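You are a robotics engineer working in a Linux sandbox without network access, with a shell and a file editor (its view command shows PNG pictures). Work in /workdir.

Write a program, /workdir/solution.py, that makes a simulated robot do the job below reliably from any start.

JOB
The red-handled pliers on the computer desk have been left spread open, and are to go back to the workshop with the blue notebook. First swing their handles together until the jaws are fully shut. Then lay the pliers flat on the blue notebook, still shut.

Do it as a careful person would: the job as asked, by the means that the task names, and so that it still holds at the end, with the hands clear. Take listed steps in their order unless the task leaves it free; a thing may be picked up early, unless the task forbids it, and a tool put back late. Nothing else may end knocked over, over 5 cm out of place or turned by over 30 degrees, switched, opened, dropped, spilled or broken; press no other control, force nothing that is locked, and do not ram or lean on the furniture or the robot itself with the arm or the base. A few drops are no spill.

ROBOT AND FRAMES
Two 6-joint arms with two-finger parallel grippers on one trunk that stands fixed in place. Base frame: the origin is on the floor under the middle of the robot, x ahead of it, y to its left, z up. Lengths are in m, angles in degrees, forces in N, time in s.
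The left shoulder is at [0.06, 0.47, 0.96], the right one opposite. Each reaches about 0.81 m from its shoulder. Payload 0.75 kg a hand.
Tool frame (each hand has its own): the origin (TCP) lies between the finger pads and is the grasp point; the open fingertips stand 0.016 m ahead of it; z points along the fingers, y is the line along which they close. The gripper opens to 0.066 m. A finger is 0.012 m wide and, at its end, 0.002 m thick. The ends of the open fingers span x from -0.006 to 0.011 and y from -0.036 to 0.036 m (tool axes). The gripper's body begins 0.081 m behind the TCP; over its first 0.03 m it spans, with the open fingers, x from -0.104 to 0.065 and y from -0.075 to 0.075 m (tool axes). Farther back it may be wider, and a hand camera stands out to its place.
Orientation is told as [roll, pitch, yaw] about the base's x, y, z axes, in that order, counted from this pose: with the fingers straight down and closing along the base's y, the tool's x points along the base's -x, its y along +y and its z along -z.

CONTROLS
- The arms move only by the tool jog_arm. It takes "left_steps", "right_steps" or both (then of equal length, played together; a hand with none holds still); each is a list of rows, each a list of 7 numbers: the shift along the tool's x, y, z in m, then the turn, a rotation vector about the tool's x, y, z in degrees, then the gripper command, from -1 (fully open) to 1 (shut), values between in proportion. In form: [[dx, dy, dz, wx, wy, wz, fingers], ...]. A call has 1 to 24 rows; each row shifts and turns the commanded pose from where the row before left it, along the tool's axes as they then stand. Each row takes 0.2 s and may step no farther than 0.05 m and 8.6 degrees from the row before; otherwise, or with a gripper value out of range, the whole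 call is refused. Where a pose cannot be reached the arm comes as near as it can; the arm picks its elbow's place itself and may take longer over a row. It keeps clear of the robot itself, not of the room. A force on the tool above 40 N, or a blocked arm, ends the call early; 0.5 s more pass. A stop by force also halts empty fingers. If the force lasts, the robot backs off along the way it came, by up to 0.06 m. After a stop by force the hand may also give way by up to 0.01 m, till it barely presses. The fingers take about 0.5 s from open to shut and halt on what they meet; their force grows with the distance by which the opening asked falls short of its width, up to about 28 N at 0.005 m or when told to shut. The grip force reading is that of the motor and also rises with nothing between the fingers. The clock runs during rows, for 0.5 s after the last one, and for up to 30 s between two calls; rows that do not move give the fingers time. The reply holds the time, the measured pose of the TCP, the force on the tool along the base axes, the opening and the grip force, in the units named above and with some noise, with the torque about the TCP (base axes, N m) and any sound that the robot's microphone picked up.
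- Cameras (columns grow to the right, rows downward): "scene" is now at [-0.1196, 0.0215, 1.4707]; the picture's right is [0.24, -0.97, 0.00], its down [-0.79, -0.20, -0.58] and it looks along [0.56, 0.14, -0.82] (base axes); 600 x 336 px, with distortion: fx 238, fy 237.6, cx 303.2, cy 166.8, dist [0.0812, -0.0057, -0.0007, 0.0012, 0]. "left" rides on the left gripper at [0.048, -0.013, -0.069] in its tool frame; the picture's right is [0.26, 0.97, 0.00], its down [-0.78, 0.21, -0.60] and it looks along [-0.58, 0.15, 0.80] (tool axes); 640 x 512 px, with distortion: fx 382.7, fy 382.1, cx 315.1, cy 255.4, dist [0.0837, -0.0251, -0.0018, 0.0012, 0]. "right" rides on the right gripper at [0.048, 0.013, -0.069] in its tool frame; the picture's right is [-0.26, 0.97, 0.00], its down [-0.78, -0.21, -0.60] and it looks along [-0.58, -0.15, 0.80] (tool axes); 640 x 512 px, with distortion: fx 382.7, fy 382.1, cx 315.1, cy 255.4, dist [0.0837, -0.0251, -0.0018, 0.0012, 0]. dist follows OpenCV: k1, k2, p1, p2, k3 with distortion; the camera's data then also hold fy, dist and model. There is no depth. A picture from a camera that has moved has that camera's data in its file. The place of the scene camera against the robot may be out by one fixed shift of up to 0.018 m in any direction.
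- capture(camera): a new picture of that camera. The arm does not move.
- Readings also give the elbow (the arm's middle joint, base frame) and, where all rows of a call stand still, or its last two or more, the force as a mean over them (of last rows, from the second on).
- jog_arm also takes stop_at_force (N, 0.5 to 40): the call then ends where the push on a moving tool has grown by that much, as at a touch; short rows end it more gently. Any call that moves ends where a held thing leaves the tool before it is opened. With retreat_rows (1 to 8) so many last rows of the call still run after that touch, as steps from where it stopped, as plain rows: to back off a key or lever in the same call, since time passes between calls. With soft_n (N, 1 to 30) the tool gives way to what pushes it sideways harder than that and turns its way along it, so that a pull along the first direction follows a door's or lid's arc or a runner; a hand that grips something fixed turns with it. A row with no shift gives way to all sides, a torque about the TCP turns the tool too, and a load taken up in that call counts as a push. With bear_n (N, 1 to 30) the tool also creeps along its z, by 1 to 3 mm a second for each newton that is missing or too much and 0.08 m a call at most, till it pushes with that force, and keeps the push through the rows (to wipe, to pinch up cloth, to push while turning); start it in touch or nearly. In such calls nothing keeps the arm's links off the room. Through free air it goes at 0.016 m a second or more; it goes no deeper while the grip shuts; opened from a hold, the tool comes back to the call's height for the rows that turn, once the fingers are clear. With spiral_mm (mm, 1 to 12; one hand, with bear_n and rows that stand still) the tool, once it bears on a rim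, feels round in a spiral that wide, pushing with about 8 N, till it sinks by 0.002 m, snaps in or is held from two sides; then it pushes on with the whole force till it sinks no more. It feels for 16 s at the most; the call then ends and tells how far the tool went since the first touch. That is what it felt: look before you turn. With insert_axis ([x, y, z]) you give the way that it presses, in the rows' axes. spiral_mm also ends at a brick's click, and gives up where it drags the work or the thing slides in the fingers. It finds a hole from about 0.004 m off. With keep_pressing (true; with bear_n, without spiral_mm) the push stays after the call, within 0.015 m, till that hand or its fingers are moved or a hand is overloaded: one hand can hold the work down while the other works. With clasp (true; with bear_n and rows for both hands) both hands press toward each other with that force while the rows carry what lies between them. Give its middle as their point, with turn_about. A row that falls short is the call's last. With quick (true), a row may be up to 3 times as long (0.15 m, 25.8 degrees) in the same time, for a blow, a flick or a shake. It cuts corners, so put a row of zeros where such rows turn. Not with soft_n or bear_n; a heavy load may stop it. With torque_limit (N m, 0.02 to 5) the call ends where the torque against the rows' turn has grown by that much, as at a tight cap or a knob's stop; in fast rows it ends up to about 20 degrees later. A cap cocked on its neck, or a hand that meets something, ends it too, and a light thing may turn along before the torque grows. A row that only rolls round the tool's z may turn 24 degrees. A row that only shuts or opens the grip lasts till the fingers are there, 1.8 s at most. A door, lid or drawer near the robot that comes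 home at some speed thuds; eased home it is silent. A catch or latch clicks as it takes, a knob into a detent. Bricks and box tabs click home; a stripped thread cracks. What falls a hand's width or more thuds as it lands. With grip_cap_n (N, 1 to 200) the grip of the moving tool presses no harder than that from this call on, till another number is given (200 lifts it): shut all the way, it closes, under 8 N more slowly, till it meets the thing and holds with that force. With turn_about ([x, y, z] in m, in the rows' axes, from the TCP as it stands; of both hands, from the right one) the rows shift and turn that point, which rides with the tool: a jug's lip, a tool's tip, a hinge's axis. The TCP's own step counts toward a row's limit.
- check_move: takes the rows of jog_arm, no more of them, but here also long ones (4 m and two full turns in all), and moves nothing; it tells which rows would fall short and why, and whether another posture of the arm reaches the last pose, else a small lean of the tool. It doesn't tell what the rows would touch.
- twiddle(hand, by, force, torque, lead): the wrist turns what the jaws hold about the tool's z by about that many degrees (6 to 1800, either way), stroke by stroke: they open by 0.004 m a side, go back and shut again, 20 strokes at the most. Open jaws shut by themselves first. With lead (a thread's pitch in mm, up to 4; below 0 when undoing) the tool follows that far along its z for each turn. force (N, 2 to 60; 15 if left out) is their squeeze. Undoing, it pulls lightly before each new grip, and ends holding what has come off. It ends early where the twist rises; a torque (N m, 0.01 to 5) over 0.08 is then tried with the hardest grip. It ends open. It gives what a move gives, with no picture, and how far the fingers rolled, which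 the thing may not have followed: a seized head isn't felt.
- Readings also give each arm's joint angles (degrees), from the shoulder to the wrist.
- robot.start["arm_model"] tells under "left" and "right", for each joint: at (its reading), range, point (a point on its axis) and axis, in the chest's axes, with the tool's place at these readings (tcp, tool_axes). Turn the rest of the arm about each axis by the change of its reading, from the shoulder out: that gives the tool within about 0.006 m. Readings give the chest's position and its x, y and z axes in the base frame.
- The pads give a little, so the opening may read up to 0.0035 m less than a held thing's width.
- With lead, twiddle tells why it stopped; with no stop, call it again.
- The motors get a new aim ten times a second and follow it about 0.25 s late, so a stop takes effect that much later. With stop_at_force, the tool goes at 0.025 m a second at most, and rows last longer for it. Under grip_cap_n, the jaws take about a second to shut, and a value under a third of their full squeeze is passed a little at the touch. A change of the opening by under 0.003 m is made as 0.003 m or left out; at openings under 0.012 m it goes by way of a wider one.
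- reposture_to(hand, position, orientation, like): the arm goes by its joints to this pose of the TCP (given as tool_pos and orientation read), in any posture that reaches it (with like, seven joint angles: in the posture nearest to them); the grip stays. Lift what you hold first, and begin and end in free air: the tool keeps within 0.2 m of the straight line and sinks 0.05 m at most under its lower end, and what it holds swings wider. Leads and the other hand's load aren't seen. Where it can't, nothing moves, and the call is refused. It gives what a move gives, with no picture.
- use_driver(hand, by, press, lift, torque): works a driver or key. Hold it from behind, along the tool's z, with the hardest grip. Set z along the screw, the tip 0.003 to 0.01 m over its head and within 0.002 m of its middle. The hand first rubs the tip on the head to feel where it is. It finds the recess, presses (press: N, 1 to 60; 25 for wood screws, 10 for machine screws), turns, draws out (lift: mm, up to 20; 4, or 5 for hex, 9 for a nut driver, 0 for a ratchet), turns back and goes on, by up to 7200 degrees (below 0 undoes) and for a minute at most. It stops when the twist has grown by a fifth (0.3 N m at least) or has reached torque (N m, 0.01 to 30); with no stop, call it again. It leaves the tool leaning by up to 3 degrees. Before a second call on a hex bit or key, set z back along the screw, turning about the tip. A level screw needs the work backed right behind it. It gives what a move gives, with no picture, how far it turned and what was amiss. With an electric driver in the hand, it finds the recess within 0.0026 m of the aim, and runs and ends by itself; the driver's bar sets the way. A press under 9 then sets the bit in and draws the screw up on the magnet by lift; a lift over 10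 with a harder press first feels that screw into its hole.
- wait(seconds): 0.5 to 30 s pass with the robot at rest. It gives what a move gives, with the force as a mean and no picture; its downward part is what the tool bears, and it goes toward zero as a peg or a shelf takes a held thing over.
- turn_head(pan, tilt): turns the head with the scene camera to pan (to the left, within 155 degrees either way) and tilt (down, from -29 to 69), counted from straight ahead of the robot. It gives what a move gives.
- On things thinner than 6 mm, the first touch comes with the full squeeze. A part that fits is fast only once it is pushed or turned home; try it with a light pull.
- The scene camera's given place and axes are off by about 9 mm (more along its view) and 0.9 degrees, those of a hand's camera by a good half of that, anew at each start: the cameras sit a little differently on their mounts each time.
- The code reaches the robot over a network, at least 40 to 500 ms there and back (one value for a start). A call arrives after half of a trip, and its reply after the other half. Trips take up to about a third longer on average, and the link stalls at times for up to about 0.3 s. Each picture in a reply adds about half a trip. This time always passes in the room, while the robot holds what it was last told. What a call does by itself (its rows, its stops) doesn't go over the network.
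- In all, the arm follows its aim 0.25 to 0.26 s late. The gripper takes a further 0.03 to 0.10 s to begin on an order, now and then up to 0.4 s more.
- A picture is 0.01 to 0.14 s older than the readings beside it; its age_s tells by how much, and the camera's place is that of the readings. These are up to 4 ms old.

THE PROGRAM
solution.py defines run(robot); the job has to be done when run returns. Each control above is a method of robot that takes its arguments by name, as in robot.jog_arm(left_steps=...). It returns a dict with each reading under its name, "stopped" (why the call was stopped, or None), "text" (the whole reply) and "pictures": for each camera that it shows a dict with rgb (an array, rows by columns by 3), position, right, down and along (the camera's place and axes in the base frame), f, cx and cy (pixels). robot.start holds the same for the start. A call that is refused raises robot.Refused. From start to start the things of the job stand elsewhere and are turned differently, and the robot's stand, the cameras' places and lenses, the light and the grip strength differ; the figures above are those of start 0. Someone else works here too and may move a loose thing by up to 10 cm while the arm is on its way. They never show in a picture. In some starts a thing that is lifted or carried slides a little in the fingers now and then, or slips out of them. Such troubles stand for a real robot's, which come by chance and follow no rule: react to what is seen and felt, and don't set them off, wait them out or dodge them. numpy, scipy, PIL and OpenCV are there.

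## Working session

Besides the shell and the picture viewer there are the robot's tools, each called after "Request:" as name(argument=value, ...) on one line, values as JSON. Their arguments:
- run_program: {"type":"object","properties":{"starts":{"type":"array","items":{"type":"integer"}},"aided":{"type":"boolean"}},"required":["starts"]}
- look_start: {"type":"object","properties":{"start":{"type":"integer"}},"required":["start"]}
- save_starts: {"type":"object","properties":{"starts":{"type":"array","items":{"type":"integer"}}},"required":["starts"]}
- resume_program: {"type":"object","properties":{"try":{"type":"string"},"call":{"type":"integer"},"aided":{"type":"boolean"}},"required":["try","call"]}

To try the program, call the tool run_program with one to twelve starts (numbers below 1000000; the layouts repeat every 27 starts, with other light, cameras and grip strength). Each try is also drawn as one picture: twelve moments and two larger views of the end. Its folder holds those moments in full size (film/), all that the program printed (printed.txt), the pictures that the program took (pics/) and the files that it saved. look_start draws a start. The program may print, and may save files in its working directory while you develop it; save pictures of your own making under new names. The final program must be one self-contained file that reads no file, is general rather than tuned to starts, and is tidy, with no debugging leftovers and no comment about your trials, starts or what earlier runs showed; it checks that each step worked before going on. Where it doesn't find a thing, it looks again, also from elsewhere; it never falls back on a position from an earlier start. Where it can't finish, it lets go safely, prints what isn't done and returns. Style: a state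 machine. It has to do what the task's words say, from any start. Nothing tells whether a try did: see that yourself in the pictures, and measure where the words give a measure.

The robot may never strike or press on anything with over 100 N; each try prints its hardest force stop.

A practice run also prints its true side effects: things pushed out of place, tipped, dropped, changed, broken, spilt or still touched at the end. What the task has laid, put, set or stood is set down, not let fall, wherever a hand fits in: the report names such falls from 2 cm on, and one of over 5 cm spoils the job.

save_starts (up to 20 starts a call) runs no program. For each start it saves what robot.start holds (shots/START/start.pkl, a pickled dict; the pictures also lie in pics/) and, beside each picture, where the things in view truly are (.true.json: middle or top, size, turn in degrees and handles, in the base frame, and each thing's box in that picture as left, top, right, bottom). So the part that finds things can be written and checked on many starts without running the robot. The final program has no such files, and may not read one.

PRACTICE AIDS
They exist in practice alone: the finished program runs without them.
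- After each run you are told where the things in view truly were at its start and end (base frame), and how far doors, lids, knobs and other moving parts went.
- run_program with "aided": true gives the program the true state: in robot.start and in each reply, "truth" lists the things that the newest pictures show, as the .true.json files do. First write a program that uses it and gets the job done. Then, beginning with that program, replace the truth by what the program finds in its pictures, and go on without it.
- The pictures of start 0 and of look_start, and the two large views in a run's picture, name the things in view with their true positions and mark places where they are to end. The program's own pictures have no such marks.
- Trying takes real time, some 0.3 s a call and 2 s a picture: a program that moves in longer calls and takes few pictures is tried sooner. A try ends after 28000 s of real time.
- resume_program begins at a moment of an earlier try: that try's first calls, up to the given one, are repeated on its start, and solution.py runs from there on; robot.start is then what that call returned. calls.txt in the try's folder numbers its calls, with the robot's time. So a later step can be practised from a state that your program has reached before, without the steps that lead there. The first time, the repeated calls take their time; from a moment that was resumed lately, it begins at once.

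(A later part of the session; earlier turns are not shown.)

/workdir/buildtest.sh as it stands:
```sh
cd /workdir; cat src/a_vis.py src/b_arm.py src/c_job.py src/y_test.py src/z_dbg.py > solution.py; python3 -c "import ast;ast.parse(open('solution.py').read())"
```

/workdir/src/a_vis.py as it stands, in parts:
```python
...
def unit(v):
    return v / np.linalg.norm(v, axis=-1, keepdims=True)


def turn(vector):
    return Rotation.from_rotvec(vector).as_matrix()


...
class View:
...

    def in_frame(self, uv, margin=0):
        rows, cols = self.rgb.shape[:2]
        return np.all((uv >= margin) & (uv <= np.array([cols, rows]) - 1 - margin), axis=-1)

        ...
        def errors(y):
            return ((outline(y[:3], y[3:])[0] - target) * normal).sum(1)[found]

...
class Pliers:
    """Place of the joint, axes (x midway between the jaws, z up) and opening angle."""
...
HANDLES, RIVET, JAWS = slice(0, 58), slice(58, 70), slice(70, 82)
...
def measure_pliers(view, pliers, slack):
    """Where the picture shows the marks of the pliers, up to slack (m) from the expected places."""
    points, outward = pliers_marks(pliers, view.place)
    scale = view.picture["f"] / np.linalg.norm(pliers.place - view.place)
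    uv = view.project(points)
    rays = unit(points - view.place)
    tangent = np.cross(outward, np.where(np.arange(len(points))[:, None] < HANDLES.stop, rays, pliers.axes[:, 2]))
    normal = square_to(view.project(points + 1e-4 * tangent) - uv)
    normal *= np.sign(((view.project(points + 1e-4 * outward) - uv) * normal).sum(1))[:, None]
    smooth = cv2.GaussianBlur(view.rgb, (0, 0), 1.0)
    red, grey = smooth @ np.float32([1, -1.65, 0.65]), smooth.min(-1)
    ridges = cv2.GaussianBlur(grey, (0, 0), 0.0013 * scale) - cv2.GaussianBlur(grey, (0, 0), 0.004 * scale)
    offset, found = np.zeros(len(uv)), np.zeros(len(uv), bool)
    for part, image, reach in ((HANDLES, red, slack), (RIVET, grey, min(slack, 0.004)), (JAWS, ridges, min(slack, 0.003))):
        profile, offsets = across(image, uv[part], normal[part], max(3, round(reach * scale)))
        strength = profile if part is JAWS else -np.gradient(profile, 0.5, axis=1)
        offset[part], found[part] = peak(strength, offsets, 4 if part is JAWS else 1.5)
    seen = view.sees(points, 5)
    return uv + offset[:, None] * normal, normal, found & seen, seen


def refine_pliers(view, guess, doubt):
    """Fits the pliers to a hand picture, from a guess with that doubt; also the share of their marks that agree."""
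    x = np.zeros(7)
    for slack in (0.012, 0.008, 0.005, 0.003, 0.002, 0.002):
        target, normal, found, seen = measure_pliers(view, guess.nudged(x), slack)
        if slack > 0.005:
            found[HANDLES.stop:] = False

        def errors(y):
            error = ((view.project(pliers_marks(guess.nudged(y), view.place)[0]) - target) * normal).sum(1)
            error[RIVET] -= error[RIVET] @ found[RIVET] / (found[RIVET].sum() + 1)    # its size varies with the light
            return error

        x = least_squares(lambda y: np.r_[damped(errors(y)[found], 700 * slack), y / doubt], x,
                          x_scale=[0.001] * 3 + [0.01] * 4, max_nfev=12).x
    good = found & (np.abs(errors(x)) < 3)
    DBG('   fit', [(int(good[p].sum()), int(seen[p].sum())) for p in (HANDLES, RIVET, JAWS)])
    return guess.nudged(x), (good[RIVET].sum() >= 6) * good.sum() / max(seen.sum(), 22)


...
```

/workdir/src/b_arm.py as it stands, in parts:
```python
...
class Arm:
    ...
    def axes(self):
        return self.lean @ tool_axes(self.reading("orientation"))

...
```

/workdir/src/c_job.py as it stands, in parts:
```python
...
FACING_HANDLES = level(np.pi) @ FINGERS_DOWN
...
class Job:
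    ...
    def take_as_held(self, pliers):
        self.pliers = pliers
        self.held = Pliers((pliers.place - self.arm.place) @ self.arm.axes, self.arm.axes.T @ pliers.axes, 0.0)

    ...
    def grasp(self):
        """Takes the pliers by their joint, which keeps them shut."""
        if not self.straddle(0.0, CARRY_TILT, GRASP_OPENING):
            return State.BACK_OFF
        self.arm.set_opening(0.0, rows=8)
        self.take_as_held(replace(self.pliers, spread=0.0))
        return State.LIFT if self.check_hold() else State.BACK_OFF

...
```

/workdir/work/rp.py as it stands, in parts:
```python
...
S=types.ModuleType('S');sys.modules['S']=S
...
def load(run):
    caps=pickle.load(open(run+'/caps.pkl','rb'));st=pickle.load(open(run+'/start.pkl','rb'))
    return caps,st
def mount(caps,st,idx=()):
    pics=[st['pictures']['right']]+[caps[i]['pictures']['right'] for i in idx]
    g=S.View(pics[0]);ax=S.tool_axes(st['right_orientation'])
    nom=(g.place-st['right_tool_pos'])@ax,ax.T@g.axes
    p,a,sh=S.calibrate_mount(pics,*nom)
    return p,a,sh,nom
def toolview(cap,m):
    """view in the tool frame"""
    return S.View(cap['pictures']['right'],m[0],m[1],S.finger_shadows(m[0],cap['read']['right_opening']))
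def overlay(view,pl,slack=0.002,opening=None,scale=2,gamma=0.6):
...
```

```bash
cd /workdir && grep -v '^   ' runs/016_start1/log.txt | tail -26 | head -13 | cut -c1-190; cd work; cat > t9.py <<'E'
from rp import *
import glob
ax=(S.FACING_HANDLES@S.turn([0,-np.radians(15),0])).T
last=[None]
S.DBG=lambda *a:last.__setitem__(0,a[1])
for run in sorted(glob.glob('../runs/01[56]_*'))+sorted(glob.glob('../runs/013_*'))[:4]:
    caps,st=load(run);m=pickle.load(open(run+'/mount.pkl','rb'))
    out=[]
    for i,c in enumerate(caps):
        if 'right' in c['pictures'] and 0.020<c['read']['right_opening']<0.025:
            v=toolview(c,m)
            p,sh=S.refine_pliers(v,S.Pliers(np.array([0.001,-0.0006,0.0118]),ax,0.0),S.HELD*[1,1,3,3,3,1,1])
            r=np.degrees(S.Rotation.from_matrix(ax.T@p.axes).as_rotvec()).round().astype(int)
            out.append('%.2f%s'%(sh,r))
    print(run[8:],*out[:7])
E
python3 t9.py
```

```text
State.SURVEY 70.8
  spot [ 0.516 -0.108  0.777] -170.0 0.9
  survey [ 0.5203 -0.1124  0.7675] h-167.0 z[-0.038  0.168] s0.3 tool[-55.2  -9.2 146.6] lean[-4.1  1.5 -0. ] | T [0.514, -0.116, 0.771] [0.03, 0.13, 0.99] 0.0 -169.0
  notebook [-0.033  0.081 -0.009] 170.0 0.598 None
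  margin -0.0755 0.6
  notebook [ 0.572 -0.166  0.762] 4.0 0.455 (array([ 0.542, -0.088,  0.762]), -0.246)
State.GRASP 72.9
  track [ 0.5154 -0.1048  0.7714] h-166.4 z[-0.029  0.181] s0.6 tool[-17.8   7.7  61.2] lean[-4.1  1.5 -0. ] | T [0.514, -0.116, 0.771] [0.03, 0.13, 0.99] 0.0 -169.0
  track [ 0.5132 -0.1057  0.7736] h-166.4 z[-0.02   0.187] s-0.2 tool[ 3.2  0.9 28.5] lean[-4.1  1.5 -0. ] | T [0.514, -0.116, 0.771] [0.03, 0.13, 0.99] 0.0 -169.0
  track [ 0.5127 -0.1056  0.7738] h-166.4 z[-0.018  0.186] s-0.3 tool[-0.7  0.9 31.2] lean[-4.1  1.5 -0. ] | T [0.514, -0.116, 0.771] [0.03, 0.13, 0.99] 0.0 -169.0
  hold 0.0216 32.8 [ 0.5165 -0.1065  0.7732] h-166.5 z[-0.032  0.174] s-0.1 tool[-0.8 -1.3 14.8] lean[-4.1  1.5 -0. ] | T [0.517, -0.116, 0.772] [-0.03, -0.06, 1.0] -0.0 -169.0
State.LIFT 86.4
  hold 0.0216 32.3 [ 0.5159 -0.1056  0.7938] h-166.7 z[-0.038 -0.019] s-0.0 tool[-0.5 -1.2 14.7] lean[-4.1  1.5 -0. ] | T [0.516, -0.114, 0.792] [-0.03, -0.25, 0.97] -0.0 -170.0
015_start1 0.78[-1  0 -1] 0.84[ 2 -2  0] 0.92[ 4 -3  0] 0.76[ 2 -2  0] 0.78[ 2 -2  0]
015_start5 0.88[-2  1  0] 0.85[-1  0  1] 0.69[ 2  1 -3] 0.77[ 3  0 -3] 0.73[-2 -1  1]
015_start6 1.00[ 1 -1 -1] 1.00[ 1 -1 -1] 0.92[-4  1 -1] 0.92[-4  1 -1] 0.89[-4 -2 -1]
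015_start7 0.82[-3  1  0] 0.82[-3  1  0] 0.95[-4  0  0] 0.95[-3  0  0] 0.97[-3 -3 -1]
016_start0 1.00[-2 -1  0] 1.00[-2 -2  0] 0.90[ 0  0 -1] 0.93[ 0 -2  1] 0.87[-2 -2  1] 0.84[-1 -1  1]
016_start1 1.00[ 1 -1  0] 1.00[ 1 -1  0] 0.86[ 2 -2  0] 0.86[ 2 -2  0] 0.88[ 3 -2  0] 0.95[4 1 1] 0.93[3 1 1]
016_start2 0.96[-1 -1 -1] 0.96[-1 -1  0] 0.77[-2  0  0] 0.70[-2 -1  1] 0.74[-2 -1  1] 0.85[-2  0  0]
016_start3
016_start4 1.00[ 2 -1  0] 0.97[ 1 -1  0] 0.78[ 3 -2  0] 0.88[ 3 -1  0] 0.88[-3 -1 -1]
013_start20 1.00[ 1 -1  0] 1.00[ 1 -1  0] 0.89[-5  1 -1] 0.92[-5  1 -1] 0.92[-4  0 -1]
013_start21 0.97[ 1 -1 -3] 0.97[ 2 -2 -1] 0.89[-3  0 -2] 0.89[-3  0 -2] 0.89[-2 -3 -2]
013_start22 1.00[ 1 -1 -1] 0.92[ 1  0 -1] 0.97[ 1 -1 -1] 0.97[ 1 -1 -1] 0.89[-2  0 -2] 0.89[-3  0 -1] 0.92[-4  1 -1]
013_start23 1.00[ 1 -1 -1] 1.00[ 1 -1 -1] 1.00[3 0 0] 0.97[3 0 0] 0.86[-3  2 -1] 0.94[-4  3 -1] 0.94[-4  3 -1]
```

```bash
cd /workdir && python3 - <<'E'
p='src/c_job.py';s=open(p).read()
s=s.replace('''        self.take_as_held(replace(self.pliers, spread=0.0))
''','''        left = -self.arm.axes[:, 1]     # the pads turn the joint square to themselves
        up = unit(np.cross(self.pliers.axes[:, 0], left))
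        self.take_as_held(Pliers(self.pliers.place, np.column_stack([np.cross(left, up), left, up]), 0.0))
''')
open(p,'w').write(s)
import re,glob,numpy as np
E=[]
for f in glob.glob('runs/01[1-6]_*/log.txt'):
    for l in open(f):
        m=re.match(r'  survey .* s(-?[\d.]+) tool.*\] (-?[\d.]+) (\S+)$',l)
        if m: E.append((float(m[1]),float(m[2])))
E=np.array(E);z=E[np.abs(E[:,1])<0.5];print(len(z),np.sort(z[:,0]-z[:,1])[[0,1,2,-3,-2,-1]],E[(E[:,1]>0.1)&(E[:,1]<15)])
E
```

```text
72 [-0.6 -0.4 -0.4  0.5  0.5  0.5] [[3.7 3.6]
 [0.3 0.2]]
```

```bash
cd /workdir && python3 - <<'E'
import re,glob,numpy as np,collections
R=collections.defaultdict(list)
for f in sorted(glob.glob('runs/01[1-6]_*/log.txt')):
    fits=[]
    for l in open(f):
        if l.startswith('   fit'):
            g=np.array(eval(l[6:]));fits.append((g[:,0].sum()/max(22,g[:,1].sum())*(g[1,0]>=6),g[1,0],g.tolist()))
        elif re.match(r'  (hold|track|survey)',l) and fits:
            b=max(fits);R[l.split()[0]].append((round(b[0],2),int(b[1]),b[2],f.split('/')[1]));fits=[]
for k,v in R.items():
    print(k,len(v));print(*sorted(v)[:7],sep='\n');print('  rivet',sorted(x[1] for x in v)[:16])
E
```

```text
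survey 112
(np.float64(0.0), 0, [[29, 29], [0, 0], [0, 0]], '016_start4')
(np.float64(0.99), 12, [[48, 49], [12, 12], [12, 12]], '013_start26')
(np.float64(0.99), 12, [[57, 58], [12, 12], [12, 12]], '011_start10')
(np.float64(0.99), 12, [[57, 58], [12, 12], [12, 12]], '011_start12')
(np.float64(0.99), 12, [[57, 58], [12, 12], [12, 12]], '011_start9')
(np.float64(0.99), 12, [[57, 58], [12, 12], [12, 12]], '012_start13')
(np.float64(0.99), 12, [[57, 58], [12, 12], [12, 12]], '012_start15')
  rivet [0, 12, 12, 12, 12, 12, 12, 12, 12, 12, 12, 12, 12, 12, 12, 12]
track 184
(np.float64(0.0), 0, [[28, 28], [0, 0], [0, 0]], '016_start4')
(np.float64(0.0), 0, [[43, 43], [0, 0], [0, 0]], '016_start4')
(np.float64(0.89), 12, [[58, 58], [12, 12], [3, 12]], '014_start0')
(np.float64(0.92), 12, [[58, 58], [12, 12], [4, 10]], '014_start3')
(np.float64(0.93), 11, [[52, 52], [11, 12], [8, 12]], '014_start0')
(np.float64(0.93), 12, [[57, 58], [12, 12], [7, 12]], '015_start1')
(np.float64(0.94), 11, [[58, 58], [11, 12], [6, 10]], '014_start3')
  rivet [0, 0, 10, 11, 11, 11, 11, 11, 11, 11, 11, 11, 11, 11, 11, 11]
hold 140
(np.float64(0.55), 8, [[8, 16], [8, 12], [5, 10]], '014_start3')
(np.float64(0.65), 7, [[5, 6], [7, 12], [5, 8]], '015_start5')
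(np.float64(0.65), 10, [[6, 6], [10, 12], [1, 8]], '015_start5')
(np.float64(0.67), 10, [[4, 6], [10, 12], [6, 12]], '012_start16')
(np.float64(0.67), 11, [[6, 6], [11, 12], [3, 12]], '014_start0')
(np.float64(0.67), 12, [[0, 6], [12, 12], [8, 12]], '012_start16')
(np.float64(0.74), 9, [[14, 14], [9, 12], [5, 12]], '015_start1')
  rivet [6, 6, 6, 6, 6, 6, 6, 7, 7, 7, 7, 7, 7, 7, 7, 7]
```

```bash
cd /workdir/work && cat > t10.py <<'E'
from rp import *
import glob
ax=(S.FACING_HANDLES@S.turn([0,-np.radians(15),0])).T
last=[None]
S.DBG=lambda *a:last.__setitem__(0,a[1])
res=[]
for run in sorted(glob.glob('../runs/01[1-6]_*')):
    caps,st=load(run);m=pickle.load(open(run+'/mount.pkl','rb'));prev=None;n=0
    for i,c in enumerate(caps):
        if 'right' in c['pictures'] and 0.020<c['read']['right_opening']<0.025:
            v=toolview(c,m)
            p,sh=S.refine_pliers(v,S.Pliers(np.array([0.001,-0.0006,0.0118]),ax,0.0),S.HELD*[1,1,2,1,1,1,1])
            res.append((last[0][1][0],sh,run,i,v,p,last[0]))
sel=[];seen=set()
for key in (lambda r:r[0],lambda r:r[1]):
    k=0
    for r in sorted(res,key=key):
        if r[2] in seen: continue
        seen.add(r[2]);sel.append(r);k+=1
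        if k==4:break
ims=[]
for r in sel:
    print(r[2],r[3],round(r[1],2),r[6]);ims.append(cv2.resize(overlay(r[4],r[5])[100:900,350:950],(390,520)))
cv2.imwrite('a.png',np.vstack([np.hstack(ims[:4]),np.hstack(ims[4:])]))
E
python3 t10.py
```

```text
../runs/015_start7 21 0.0 [(16, 16), (5, 12), (8, 10)]
../runs/011_start12 14 0.83 [(16, 16), (6, 12), (8, 8)]
../runs/012_start14 16 0.78 [(6, 6), (6, 12), (9, 9)]
../runs/012_start15 17 0.83 [(16, 16), (6, 12), (8, 8)]
../runs/014_start3 23 0.49 [(5, 17), (11, 12), (3, 10)]
../runs/012_start16 13 0.53 [(2, 12), (11, 12), (6, 12)]
../runs/015_start5 23 0.58 [(5, 6), (10, 12), (0, 8)]
../runs/014_start0 18 0.61 [(7, 7), (10, 12), (2, 12)]
```

View /workdir/work/a.png

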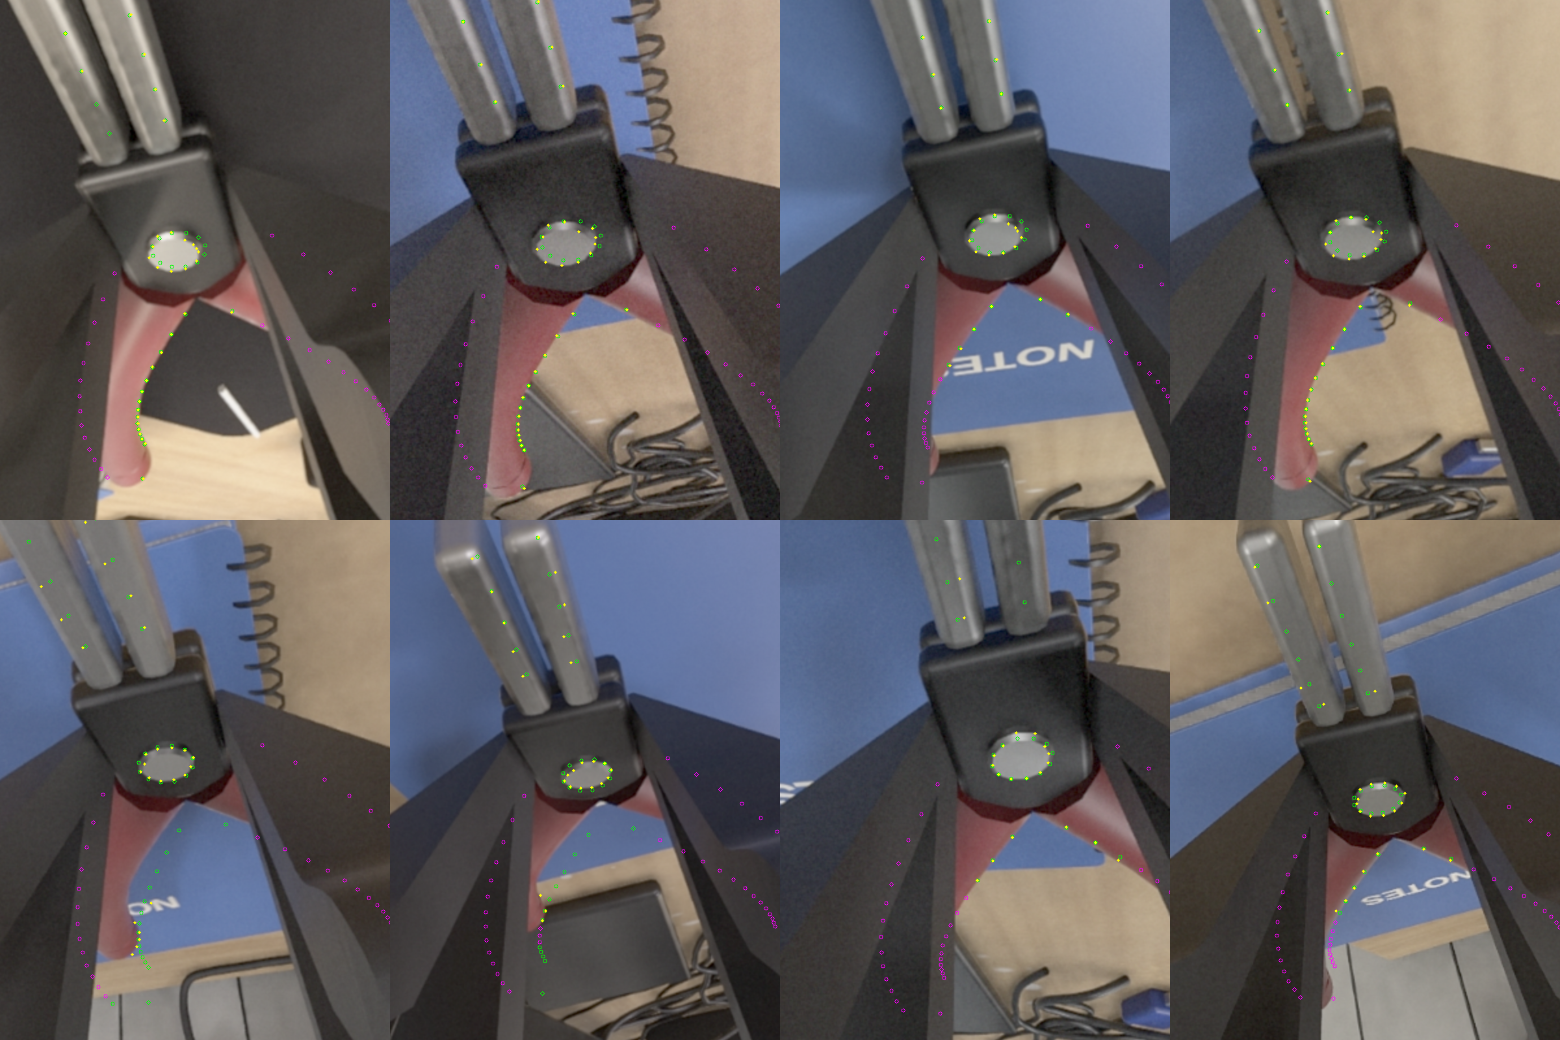

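```bash
cd /workdir && python3 - <<'E'
p='src/a_vis.py';s=open(p).read()
s=s.replace('''    good = found & (np.abs(errors(x)) < 3)
''','''    good = found & (np.abs(errors(x)) < max(3, 0.0013 * view.scale(guess.place)))
''')
s=s.replace("(good[RIVET].sum() >= 6) * good.sum() / max(seen.sum(), 22)","(good[RIVET].sum() >= 6) * good[HANDLES].sum() / max(seen[HANDLES].sum(), 5)")
s=s.replace("also the share of their marks that agree.","also the share of the handles that agrees.")
s=s.replace('''    scale = view.picture["f"] / np.linalg.norm(pliers.place - view.place)
''','''    scale = view.scale(pliers.place)
''')
s=s.replace('''    def in_frame(self, uv, margin=0):''','''    def scale(self, point):
        """Pixels per metre at that point."""
        return self.picture["f"] / np.linalg.norm(point - self.place)

    def in_frame(self, uv, margin=0):''')
open(p,'w').write(s)
E
cd work; cat > t11.py <<'E'
from rp import *
import glob
from multiprocessing import Pool
ax=(S.FACING_HANDLES@S.turn([0,-np.radians(15),0])).T
last=[None]
S.DBG=lambda *a:last.__setitem__(0,a[1])
def f(run):
    res=[]
    caps,st=load(run);m=pickle.load(open(run+'/mount.pkl','rb'));prev=None
    for i,c in enumerate(caps):
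        if 'right' in c['pictures'] and 0.020<c['read']['right_opening']<0.025:
            v=toolview(c,m)
            g=S.Pliers(np.array([0.001,-0.0006,0.0118]),ax,0.0)
            p,sh=S.refine_pliers(v,g,S.HELD*[1,1,2,1,1,1,1]);l=last[0]
            bad=[]
            for d in(-0.02,-0.012,0.012,0.02):
                q,s2=S.refine_pliers(v,S.replace(g,place=g.place+d*ax[:,0]),S.HELD)
                if np.linalg.norm(q.place-p.place)>0.004: bad.append(s2)
            res.append((round(sh,2),l[1][0],run[8:],i,l,max(bad+[0])))
    return res
R=sum(Pool(4).map(f,sorted(glob.glob('../runs/01[1-6]_*'))),[])
print(len(R));print(*sorted(R)[:10],sep='\n');print(sorted(r[1] for r in R)[:20]);print(np.sort([r[-1] for r in R])[-15:])
E
python3 t11.py
```

```text
178
(np.float64(0.17), 12, '012_start16', 13, [(2, 12), (12, 12), (11, 12)], np.float64(0.3))
(np.float64(0.35), 12, '014_start3', 23, [(6, 17), (12, 12), (3, 10)], np.float64(0.0))
(np.float64(0.56), 12, '013_start26', 15, [(9, 16), (12, 12), (9, 9)], np.float64(0.8))
(np.float64(0.67), 12, '012_start16', 12, [(4, 6), (12, 12), (8, 12)], np.float64(0.6666666666666666))
(np.float64(0.67), 12, '014_start0', 21, [(4, 6), (12, 12), (9, 12)], np.float64(0.8333333333333334))
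(np.float64(0.75), 12, '013_start26', 13, [(12, 16), (12, 12), (9, 9)], np.float64(0.3157894736842105))
(np.float64(0.83), 12, '012_start16', 15, [(5, 6), (12, 12), (10, 12)], np.float64(0.8571428571428571))
(np.float64(0.83), 12, '012_start19', 18, [(5, 6), (12, 12), (8, 11)], np.float64(1.0))
(np.float64(0.83), 12, '012_start19', 19, [(5, 6), (12, 12), (10, 12)], np.float64(1.0))
(np.float64(0.83), 12, '012_start19', 21, [(5, 6), (12, 12), (10, 12)], np.float64(0.6666666666666666))
[9, 10, 10, 10, 10, 11, 11, 11, 11, 11, 11, 11, 11, 11, 11, 11, 11, 11, 11, 11]
[1. 1. 1. 1. 1. 1. 1. 1. 1. 1. 1. 1. 1. 1. 1.]
```

```bash
cd /workdir && ls -la . src work | head -100 && cat build.sh && wc -l src/*
```

```text
.:
total 88
drwxr-xr-x  8 agent agent  4096 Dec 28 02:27 .
drwxr-xr-x 22 root  root   4096 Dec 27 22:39 ..
-rwxr-xr-x  1 agent agent   289 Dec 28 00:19 build.sh
-rw-r--r--  1 agent agent   160 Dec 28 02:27 buildtest.sh
drwxr-xr-x  2 agent agent  4096 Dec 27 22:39 pics
drwxr-xr-x 55 agent agent  4096 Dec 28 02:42 runs
drwxr-xr-x 29 agent agent  4096 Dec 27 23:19 shots
-rw-r--r--  1 agent agent 46597 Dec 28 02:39 solution.py
drwxr-xr-x  2 agent agent  4096 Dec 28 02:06 src
drwxr-xr-x  3 agent agent  4096 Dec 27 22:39 start0
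drwxr-xr-x  3 agent agent  4096 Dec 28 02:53 work

src:
total 64
drwxr-xr-x 2 agent agent  4096 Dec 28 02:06 .
drwxr-xr-x 8 agent agent  4096 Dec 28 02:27 ..
-rw-r--r-- 1 agent agent 18593 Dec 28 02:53 a_vis.py
-rw-r--r-- 1 agent agent  6280 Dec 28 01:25 b_arm.py
-rw-r--r-- 1 agent agent 18799 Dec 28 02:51 c_job.py
-rw-r--r-- 1 agent agent  1671 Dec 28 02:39 y_test.py
-rw-r--r-- 1 agent agent  1611 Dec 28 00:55 z_dbg.py

work:
total 10516
drwxr-xr-x 3 agent agent    4096 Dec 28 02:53 .
drwxr-xr-x 8 agent agent    4096 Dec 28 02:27 ..
-rw-r--r-- 1 agent agent 2024112 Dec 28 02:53 a.png
-rw-r--r-- 1 agent agent    5147 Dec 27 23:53 fing.py
-rw-r--r-- 1 agent agent    2207 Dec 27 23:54 fing2.py
-rw-r--r-- 1 agent agent    1239 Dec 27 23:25 geo.py
-rw-r--r-- 1 agent agent    1983 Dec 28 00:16 kin.py
-rw-r--r-- 1 agent agent    2278 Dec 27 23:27 lib.py
-rw-r--r-- 1 agent agent    3536 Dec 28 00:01 model.py
-rw-r--r-- 1 agent agent    1619 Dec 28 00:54 rp.py
-rw-r--r-- 1 agent agent 2799599 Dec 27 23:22 scene_0.png
-rw-r--r-- 1 agent agent 2971985 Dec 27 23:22 scene_1.png
-rw-r--r-- 1 agent agent 2842877 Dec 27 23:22 scene_2.png
-rw-r--r-- 1 agent agent     551 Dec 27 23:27 show.py
drwxr-xr-x 2 agent agent    4096 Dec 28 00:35 src_v1
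-rw-r--r-- 1 agent agent     407 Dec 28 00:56 sum.py
-rw-r--r-- 1 agent agent     603 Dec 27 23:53 t1.py
-rw-r--r-- 1 agent agent     986 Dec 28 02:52 t10.py
-rw-r--r-- 1 agent agent    1038 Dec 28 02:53 t11.py
-rw-r--r-- 1 agent agent    1190 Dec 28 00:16 t2.py
-rw-r--r-- 1 agent agent    1333 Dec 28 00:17 t3.py
-rw-r--r-- 1 agent agent     521 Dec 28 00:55 t4.py
-rw-r--r-- 1 agent agent     562 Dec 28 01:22 t5.py
-rw-r--r-- 1 agent agent     913 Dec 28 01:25 t6.py
-rw-r--r-- 1 agent agent     645 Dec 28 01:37 t7.py
-rw-r--r-- 1 agent agent    1418 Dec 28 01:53 t8.py
-rw-r--r-- 1 agent agent     712 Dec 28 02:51 t9.py
-rw-r--r-- 1 agent agent   15617 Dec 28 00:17 vis.py
-rw-r--r-- 1 agent agent    2038 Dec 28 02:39 y_test_relocate.py
#!/bin/bash
cd /workdir
if [ "$1" = clean ]; then cat src/a_vis.py src/b_arm.py src/c_job.py | grep -v '^ *DBG(' > solution.py
else cat src/a_vis.py src/b_arm.py src/c_job.py src/z_dbg.py > solution.py; fi
python3 -c "import ast;ast.parse(open('solution.py').read())" && wc -l solution.py
  410 src/a_vis.py
  128 src/b_arm.py
  401 src/c_job.py
   41 src/y_test.py
   32 src/z_dbg.py
 1012 total
```

```bash
cd /workdir && cat src/a_vis.py
```

```text
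from collections import Counter
from contextlib import suppress
from dataclasses import dataclass, replace
from enum import Enum, auto

import cv2
import numpy as np
from scipy.ndimage import map_coordinates
from scipy.optimize import least_squares
from scipy.spatial.transform import Rotation

UP = np.array([0.0, 0.0, 1.0])
FINGERS_DOWN = np.diag([-1.0, 1.0, -1.0])

# The fingers in the tool frame.
FULL_OPENING = 0.066
TIP_Z = 0.016
TIP_X = (-0.0019, 0.0079)
TIP_INSET = 0.0007
TIP_THICKNESS = 0.0019
INNER_EDGE = np.array([-0.350, 0.094, -1.0])
OUTER_EDGE = np.array([0.204, 0.423, -1.0])

# The shut pliers: origin in the joint, x toward the jaws, z up.
HANDLE_X = (-0.011, -0.120)
HANDLE_Y = (-0.0005, -0.0386, 0.0846, 0.0052)
HANDLE_RADIUS = 0.00845
RIVET_RADIUS, RIVET_Z = 0.0045, 0.0062
JAW_X, JAW_Y, JAW_Z = (0.022, 0.046), (0.00407, 0.00395), 0.0016
OUTLINE = np.array([[0.050, 0.0, 0.0], [-0.120, 0.059, 0.0], [-0.120, -0.059, 0.0]])
OUTLINE_MIDDLE = -0.036
REST_HEIGHT = 0.009
SPREAD = np.radians(25)


def unit(v):
    return v / np.linalg.norm(v, axis=-1, keepdims=True)


def turn(vector):
    return Rotation.from_rotvec(vector).as_matrix()


def level(heading):
    return turn(heading * UP)


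def wrap(angle):
    return (angle + np.pi) % (2 * np.pi) - np.pi


def tool_axes(orientation):
    return Rotation.from_euler("xyz", orientation, degrees=True).as_matrix() @ FINGERS_DOWN


class View:
    """A picture with the place and axes (right, down, along) of its camera."""

    def __init__(self, picture, place=None, axes=None, hidden=()):
        self.picture = picture
        self.rgb = np.asarray(picture["rgb"], np.float32)
        self.place = np.asarray(picture["position"], float) if place is None else place
        self.axes = np.column_stack([picture[k] for k in ("right", "down", "along")]) if axes is None else axes
        self.hidden = hidden

    def pixels(self, local):
        """Pixels of points given in the camera's axes; far outside for what the lens can't see."""
        p = self.picture
        depth = np.maximum(local[..., 2], 1e-4)
        x, y = local[..., 0] / depth, local[..., 1] / depth
        k1, k2, p1, p2, k3 = p.get("dist", np.zeros(5))
        r2 = np.minimum(x * x + y * y, 3.5)
        radial = 1 + r2 * (k1 + r2 * (k2 + r2 * k3))
        u = x * radial + 2 * p1 * x * y + p2 * (r2 + 2 * x * x)
        v = y * radial + 2 * p2 * x * y + p1 * (r2 + 2 * y * y)
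        uv = np.stack([p["f"] * u + p["cx"], p.get("fy", p["f"]) * v + p["cy"]], -1)
        return np.where(local[..., 2:] > 1e-3, uv, -1e4)

    def project(self, points):
        return self.pixels((points - self.place) @ self.axes)

    def scale(self, point):
        """Pixels per metre at that point."""
        return self.picture["f"] / np.linalg.norm(point - self.place)

    def in_frame(self, uv, margin=0):
        rows, cols = self.rgb.shape[:2]
        return np.all((uv >= margin) & (uv <= np.array([cols, rows]) - 1 - margin), axis=-1)

    def sees(self, points, margin=0):
        """Which points are in the picture and not behind a finger."""
        seen = self.in_frame(self.project(points), margin)
        rays = unit(points - self.place)
        for planes in self.hidden:
            seen &= np.any(rays @ planes.T < -(margin + 2) / self.picture["f"], axis=-1)
        return seen

    def from_frame(self, origin, axes):
        """The same view, told in the frame with that origin and those axes."""
        return View(self.picture, (self.place - origin) @ axes, axes.T @ self.axes, [planes @ axes for planes in self.hidden])

    def from_above(self, image, middle, reach, cell):
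        """The image laid onto the level plane through middle, as [x, y] cells; zero where unseen."""
        steps = np.arange(-round(reach / cell), round(reach / cell) + 1) * cell
        points = middle + np.stack([*np.meshgrid(steps, steps, indexing="ij"), np.zeros((len(steps),) * 2)], -1)
        uv = self.project(points).astype(np.float32)
        return cv2.remap(image, uv[..., 0], uv[..., 1], cv2.INTER_LINEAR) * self.sees(points), points


def across(image, uv, normal, reach):
    """Profiles of the image through the points uv along their normals, and the offsets sampled."""
    offsets = np.arange(-reach, reach + 0.01, 0.5)
    at = uv[:, None] + offsets[None, :, None] * normal[:, None]
    return map_coordinates(image, [at[..., 1], at[..., 0]], order=1, mode="nearest"), offsets


def peak(strength, offsets, least):
    """Offset of each profile's best peak, nearer ones preferred, and whether there is one."""
    inner = strength[:, 1:-1]
    crest = (inner >= strength[:, :-2]) & (inner >= strength[:, 2:]) & (inner > least)
    merit = crest * inner * (1 - 0.5 * (offsets[1:-1] / offsets[-1]) ** 2)
    rows, best = np.arange(len(strength)), merit.argmax(1) + 1
    left, mid, right = (strength[rows, best + i] for i in (-1, 0, 1))
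    fine = 0.5 * (left - right) / np.minimum(left - 2 * mid + right, -1e-9)
    return offsets[best] + 0.5 * np.clip(fine, -1, 1), crest.any(1)


def square_to(direction):
    return unit(np.stack([-direction[..., 1], direction[..., 0]], -1) + 1e-12)


def damped(error, scale):
    """Residuals whose squares grow only slowly beyond scale."""
    return np.sign(error) * np.sqrt(np.log1p((error / scale) ** 2))


def finger_edges(opening):
    """Each finger's outline as the hand camera sees it: start, run and sample count of three edges."""
    fingers = []
    for side in (-1, 1):
        y = side * (opening / 2 - TIP_INSET)
        back, front = (np.array([x, y, TIP_Z]) for x in TIP_X)
        mirror = np.array([1, side, 1])
        fingers.append([(back, front - back, 8), (back, 0.04 * INNER_EDGE * mirror, 14),
                        (front + [0, side * TIP_THICKNESS, 0], 0.018 * OUTER_EDGE * mirror, 14)])
    return fingers


def finger_shadows(place, opening):
    """For each finger, the inward normals of the planes through the camera that bound it."""
    shadows = []
    for edges in finger_edges(opening):
        inside = np.mean([start + run / 2 for start, run, _ in edges], axis=0) - place
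        normals = unit(np.array([np.cross(start - place, run) for start, run, _ in edges]))
        shadows.append(normals * np.sign(normals @ inside)[:, None])
    return shadows


def calibrate_mount(pictures, place, axes):
    """Finds the hand camera's place and axes in the tool frame from the open fingers in its pictures.

    Returns them with the share of the fingers' outline that was found."""
    edges = [edge for finger in finger_edges(FULL_OPENING) for edge in finger]
    points = np.vstack([start + np.linspace(0, 1, n + 2)[1:-1, None] * run for start, run, n in edges])
    runs = np.vstack([np.tile(unit(run), (n, 1)) for _, run, n in edges])
    view = View(pictures[0])

    def outline(shift, twist):
        seat = axes @ turn(twist)
        local = (points - place - shift @ axes.T) @ seat
        uv = view.pixels(local)
        return uv, square_to(view.pixels(local + 1e-4 * runs @ seat) - uv)

    logs = [cv2.GaussianBlur(np.log(np.float32(p["rgb"]) + 12), (0, 0), 1.2) for p in pictures]
    slopes = [(cv2.Sobel(g, cv2.CV_32F, 1, 0) / 8, cv2.Sobel(g, cv2.CV_32F, 0, 1) / 8) for g in logs]
    bins = 12
    maps = np.zeros((bins, *view.rgb.shape[:2]), np.float32)
    for du, dv in slopes:
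        uu, uv, vv = (du * du).sum(-1), (du * dv).sum(-1), (dv * dv).sum(-1)
        for k in range(bins):
            c, s = np.float32([np.cos(np.pi * k / bins), np.sin(np.pi * k / bins)])
            energy = np.maximum(c * c * uu + 2 * c * s * uv + s * s * vv, 0)
            edge = np.minimum(np.sqrt(energy) / 0.05, 1) * (energy / (uu + vv + 1e-9)) ** 4
            maps[k] += cv2.GaussianBlur(cv2.dilate(edge, np.ones((5, 5))), (0, 0), 1.5)
    sideways = np.arange(-0.016, 0.0161, 0.001)
    best, shift = -1, None
    for depth in np.arange(-0.030, 0.0301, 0.002):
        shifts = np.stack(np.meshgrid(sideways, sideways, [depth]), -1).reshape(-1, 1, 3)
        uv, normal = outline(shifts, np.zeros(3))
        inside = view.in_frame(uv)
        k = np.round(np.arctan2(normal[..., 1], normal[..., 0]) / np.pi * bins).astype(int) % bins
        u, v = np.moveaxis(np.round(uv).astype(int) * inside[..., None], -1, 0)
        score = (maps[k, v, u] * inside).sum(1) / np.maximum(inside.sum(1), 0.8 * len(points))
        if score.max() > best:
            best, shift = score.max(), shifts[score.argmax(), 0]

    x = np.r_[shift, np.zeros(3)]
    for reach in (6, 4, 3):
        uv, normal = outline(x[:3], x[3:])
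        strength = 0
        for g in logs:
            profiles = [across(g[..., c], uv, normal, reach) for c in range(3)]
            offsets = profiles[0][1]
            strength += np.sqrt(sum(np.gradient(p, 0.5, axis=1) ** 2 for p, _ in profiles)) / len(logs)
        offset, found = peak(strength, offsets, 0.025)
        found &= view.in_frame(uv, reach)
        target = uv + offset[:, None] * normal

        def errors(y):
            return ((outline(y[:3], y[3:])[0] - target) * normal).sum(1)[found]

        x = least_squares(lambda y: np.r_[damped(errors(y), 0.7), y[:3] / [0.005, 0.005, 0.01], y[3:] / 0.006],
                          x, x_scale=[0.001] * 3 + [0.01] * 3).x
    share = np.sum(np.abs(errors(x)) < 1.2) / view.in_frame(uv, reach).sum()
    return place + axes @ x[:3], axes @ turn(x[3:]), share


@dataclass
class Pliers:
    """Place of the joint, axes (x midway between the jaws, z up) and opening angle."""
    place: np.ndarray
    axes: np.ndarray
    spread: float

    @property
    def heading(self):
        return np.arctan2(self.axes[1, 0], self.axes[0, 0])

    @property
    def between_handles(self):
        return self.place + np.mean(HANDLE_X) * self.axes[:, 0]

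    def half(self, side, points):
        """Points of the half whose handle lies on that side, in the base frame."""
        return self.place + (points * [1, side, 1]) @ (self.axes @ turn(-side * self.spread / 2 * UP)).T

    def near(self, other, distance):
        return np.linalg.norm(self.place - other.place) < distance and abs(wrap(self.heading - other.heading)) < 0.35

    def nudged(self, x):
        return Pliers(self.place + x[:3], turn(x[3:6]) @ self.axes, self.spread + x[6])


def handle_line(t):
    """A handle's middle line at the fractions t of its length."""
    return np.column_stack([HANDLE_X[0] + t * (HANDLE_X[1] - HANDLE_X[0]), np.polyval(HANDLE_Y, t), 0 * t])


def handle_edge(spread):
    """x and y along the outer edge of the left handle's front half, in the axes of the pliers."""
    t = np.linspace(0, 0.5, 26)
    outward = np.cross(unit(handle_line(t + 1e-3) - handle_line(t)), UP)
    return ((handle_line(t) + HANDLE_RADIUS * outward) @ level(-spread / 2).T).T[:2]


def pliers_marks(pliers, eye):
    """Points by which the pliers show from eye, each with the way outward: handles, rivet, jaws."""
    t = np.r_[np.linspace(0.06, 0.94, 14), 1.0]
    line, ahead = handle_line(t), handle_line(t + 1e-3)
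    points, outward = [], []
    for side in (-1, 1):
        middle = pliers.half(side, line)
        along = unit(pliers.half(side, ahead) - middle)
        to_eye = eye - middle
        to_eye -= along * (to_eye * along).sum(1, keepdims=True)
        sine = np.minimum(HANDLE_RADIUS / np.linalg.norm(to_eye, axis=1, keepdims=True), 0.9)
        for flank in (-1, 1):
            out = flank * np.sqrt(1 - sine ** 2) * np.cross(along, unit(to_eye)) + sine * unit(to_eye)
            points.append((middle + HANDLE_RADIUS * out)[:-1])
            outward.append(out[:-1])
        facing = np.tanh(8 * along[-1] @ unit(eye - middle[-1]))
        points.append(middle[-1:] - 0.9 * facing * HANDLE_RADIUS * unit(to_eye[-1:]))
        outward.append(along[-1:])
    angle = np.arange(12) * np.pi / 6
    ring = np.column_stack([np.cos(angle), np.sin(angle), 0 * angle]) @ pliers.axes.T
    points.append(pliers.place + RIVET_Z * pliers.axes[:, 2] + RIVET_RADIUS * ring)
    outward.append(ring)
    ridge = np.linspace([JAW_X[0], -JAW_Y[0], JAW_Z], [JAW_X[1], -JAW_Y[1], JAW_Z], 6)
    for side in (-1, 1):
        points.append(pliers.half(side, ridge))
        outward.append(unit(pliers.half(side, ridge - [0, 1e-3, 0]) - points[-1]))
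    return np.vstack(points), np.vstack(outward)


HANDLES, RIVET, JAWS = slice(0, 58), slice(58, 70), slice(70, 82)


def colour_ratios(rgb):
    """How red and how blue each pixel is; wood and greys are neither."""
    r, g, b = np.moveaxis(np.log(cv2.GaussianBlur(rgb, (0, 0), 0.6) + 10), -1, 0)
    return r - 1.65 * g + 0.65 * b, b - r


def best_match(layer, templates):
    """Index of the template that fits the layer best, its cell and its score."""
    pad = templates[0].shape[0] // 2
    padded = np.pad(layer, pad).astype(np.float32)
    best = (-np.inf, None, None)
    for i, template in enumerate(templates):
        _, score, _, (col, row) = cv2.minMaxLoc(cv2.matchTemplate(padded, template, cv2.TM_CCORR))
        if score > best[0]:
            best = (score, i, (row, col))
    return best[1], best[2], best[0]


def spot_pliers(view, middle, reach):
    """The likeliest pose of the pliers near middle, from the V of their red handles, and how well it fits (up to 1)."""
    cell, half = 0.003, 46
    red = np.clip((colour_ratios(view.rgb)[0] - 0.2) / 0.2, 0, 1)
    layer, points = view.from_above(1.25 * red - 0.25, middle, reach, cell)
    line = handle_line(np.linspace(0.05, 0.95, 8))
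    poses = [Pliers(np.zeros(3), level(heading), spread)
             for heading in np.radians(np.arange(0, 360, 5)) for spread in np.linspace(0, SPREAD, 4)]
    templates = []
    for pose in poses:
        template = np.zeros((2 * half + 1,) * 2, np.float32)
        strokes = [np.int32((pose.half(side, line)[:, 1::-1] / cell + half) * 16) for side in (-1, 1)]
        cv2.polylines(template, strokes, False, 1.0, 4, shift=4)
        templates.append(template / template.sum())
    i, at, score = best_match(layer, templates)
    return replace(poses[i], place=points[at]), score


def measure_pliers(view, pliers, slack):
    """Where the picture shows the marks of the pliers, up to slack (m) from the expected places."""
    points, outward = pliers_marks(pliers, view.place)
    scale = view.scale(pliers.place)
    uv = view.project(points)
    rays = unit(points - view.place)
    tangent = np.cross(outward, np.where(np.arange(len(points))[:, None] < HANDLES.stop, rays, pliers.axes[:, 2]))
    normal = square_to(view.project(points + 1e-4 * tangent) - uv)
    normal *= np.sign(((view.project(points + 1e-4 * outward) - uv) * normal).sum(1))[:, None]
    smooth = cv2.GaussianBlur(view.rgb, (0, 0), 1.0)
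    red, grey = smooth @ np.float32([1, -1.65, 0.65]), smooth.min(-1)
    ridges = cv2.GaussianBlur(grey, (0, 0), 0.0013 * scale) - cv2.GaussianBlur(grey, (0, 0), 0.004 * scale)
    offset, found = np.zeros(len(uv)), np.zeros(len(uv), bool)
    for part, image, reach in ((HANDLES, red, slack), (RIVET, grey, min(slack, 0.004)), (JAWS, ridges, min(slack, 0.003))):
        profile, offsets = across(image, uv[part], normal[part], max(3, round(reach * scale)))
        strength = profile if part is JAWS else -np.gradient(profile, 0.5, axis=1)
        offset[part], found[part] = peak(strength, offsets, 4 if part is JAWS else 1.5)
    seen = view.sees(points, 5)
    return uv + offset[:, None] * normal, normal, found & seen, seen


def refine_pliers(view, guess, doubt):
    """Fits the pliers to a hand picture, from a guess with that doubt; also the share of the handles that agrees."""
    x = np.zeros(7)
    for slack in (0.012, 0.008, 0.005, 0.003, 0.002, 0.002):
        target, normal, found, seen = measure_pliers(view, guess.nudged(x), slack)
        if slack > 0.005:
            found[HANDLES.stop:] = False

        def errors(y):
            error = ((view.project(pliers_marks(guess.nudged(y), view.place)[0]) - target) * normal).sum(1)
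            error[RIVET] -= error[RIVET] @ found[RIVET] / (found[RIVET].sum() + 1)    # its size varies with the light
            return error

        x = least_squares(lambda y: np.r_[damped(errors(y)[found], 700 * slack), y / doubt], x,
                          x_scale=[0.001] * 3 + [0.01] * 4, max_nfev=12).x
    good = found & (np.abs(errors(x)) < max(3, 0.0013 * view.scale(guess.place)))
    DBG('   fit', [(int(good[p].sum()), int(seen[p].sum())) for p in (HANDLES, RIVET, JAWS)])
    return guess.nudged(x), (good[RIVET].sum() >= 6) * good[HANDLES].sum() / max(seen[HANDLES].sum(), 5)


def fit_pliers(view, guesses, doubt):
    """The best fit from these guesses; None if the pliers aren't there."""
    best, best_share = None, 0.64
    for guess in guesses:
        pliers, share = refine_pliers(view, guess, doubt)
        if share > best_share:
            best, best_share = pliers, share
        if share > 0.85:
            break
    return best


NOTEBOOK_SIZE = np.array([0.210, 0.155])


@dataclass
class Notebook:
    """Middle of the cover and direction of its long side."""
    middle: np.ndarray
    heading: float

    def margin(self, points):
        """How far inside the cover's edge the points lie, seen from above."""
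        local = (points[..., :2] - self.middle[:2]) @ level(self.heading)[:2, :2]
        return (NOTEBOOK_SIZE / 2 - np.abs(local)).min(-1)


def spot_notebook(view, middle, reach, known=None):
    """The notebook near middle and the share of its cover that shows; the known one unless another fits clearly better."""
    cell = 0.003
    red, blue = colour_ratios(view.rgb)
    wood = np.clip((-blue - 0.2) / 0.15, 0, 1) * (red < 0.2) * np.clip((view.rgb[..., 1] - 25) / 20, 0, 1)
    layer, points = view.from_above(np.float32(np.clip((blue - 0.35) / 0.25, 0, 1) - wood), middle, reach, cell)

    def cover(notebook, at):
        return np.float32(np.clip(0.5 + notebook.margin(at) / 0.012, 0, 1) * cell ** 2 / NOTEBOOK_SIZE.prod())

    half = int(np.linalg.norm(NOTEBOOK_SIZE) / 2 / cell) + 2
    steps = np.arange(-half, half + 1) * cell
    grid = np.stack(np.meshgrid(steps, steps, indexing="ij"), -1)
    headings = np.radians(np.arange(0, 180, 2))
    i, at, score = best_match(layer, [cover(Notebook(np.zeros(3), heading), grid) for heading in headings])
    DBG('  notebook', points[at].round(3), np.degrees(headings[i]).round(), round(score, 3), known and (known.middle.round(3), round(float(np.sum(layer * cover(known, points))), 3)))
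    if known is not None and np.sum(layer * cover(known, points)) > score - 0.04:
        return known, score
    return Notebook(points[at], headings[i]), score
```

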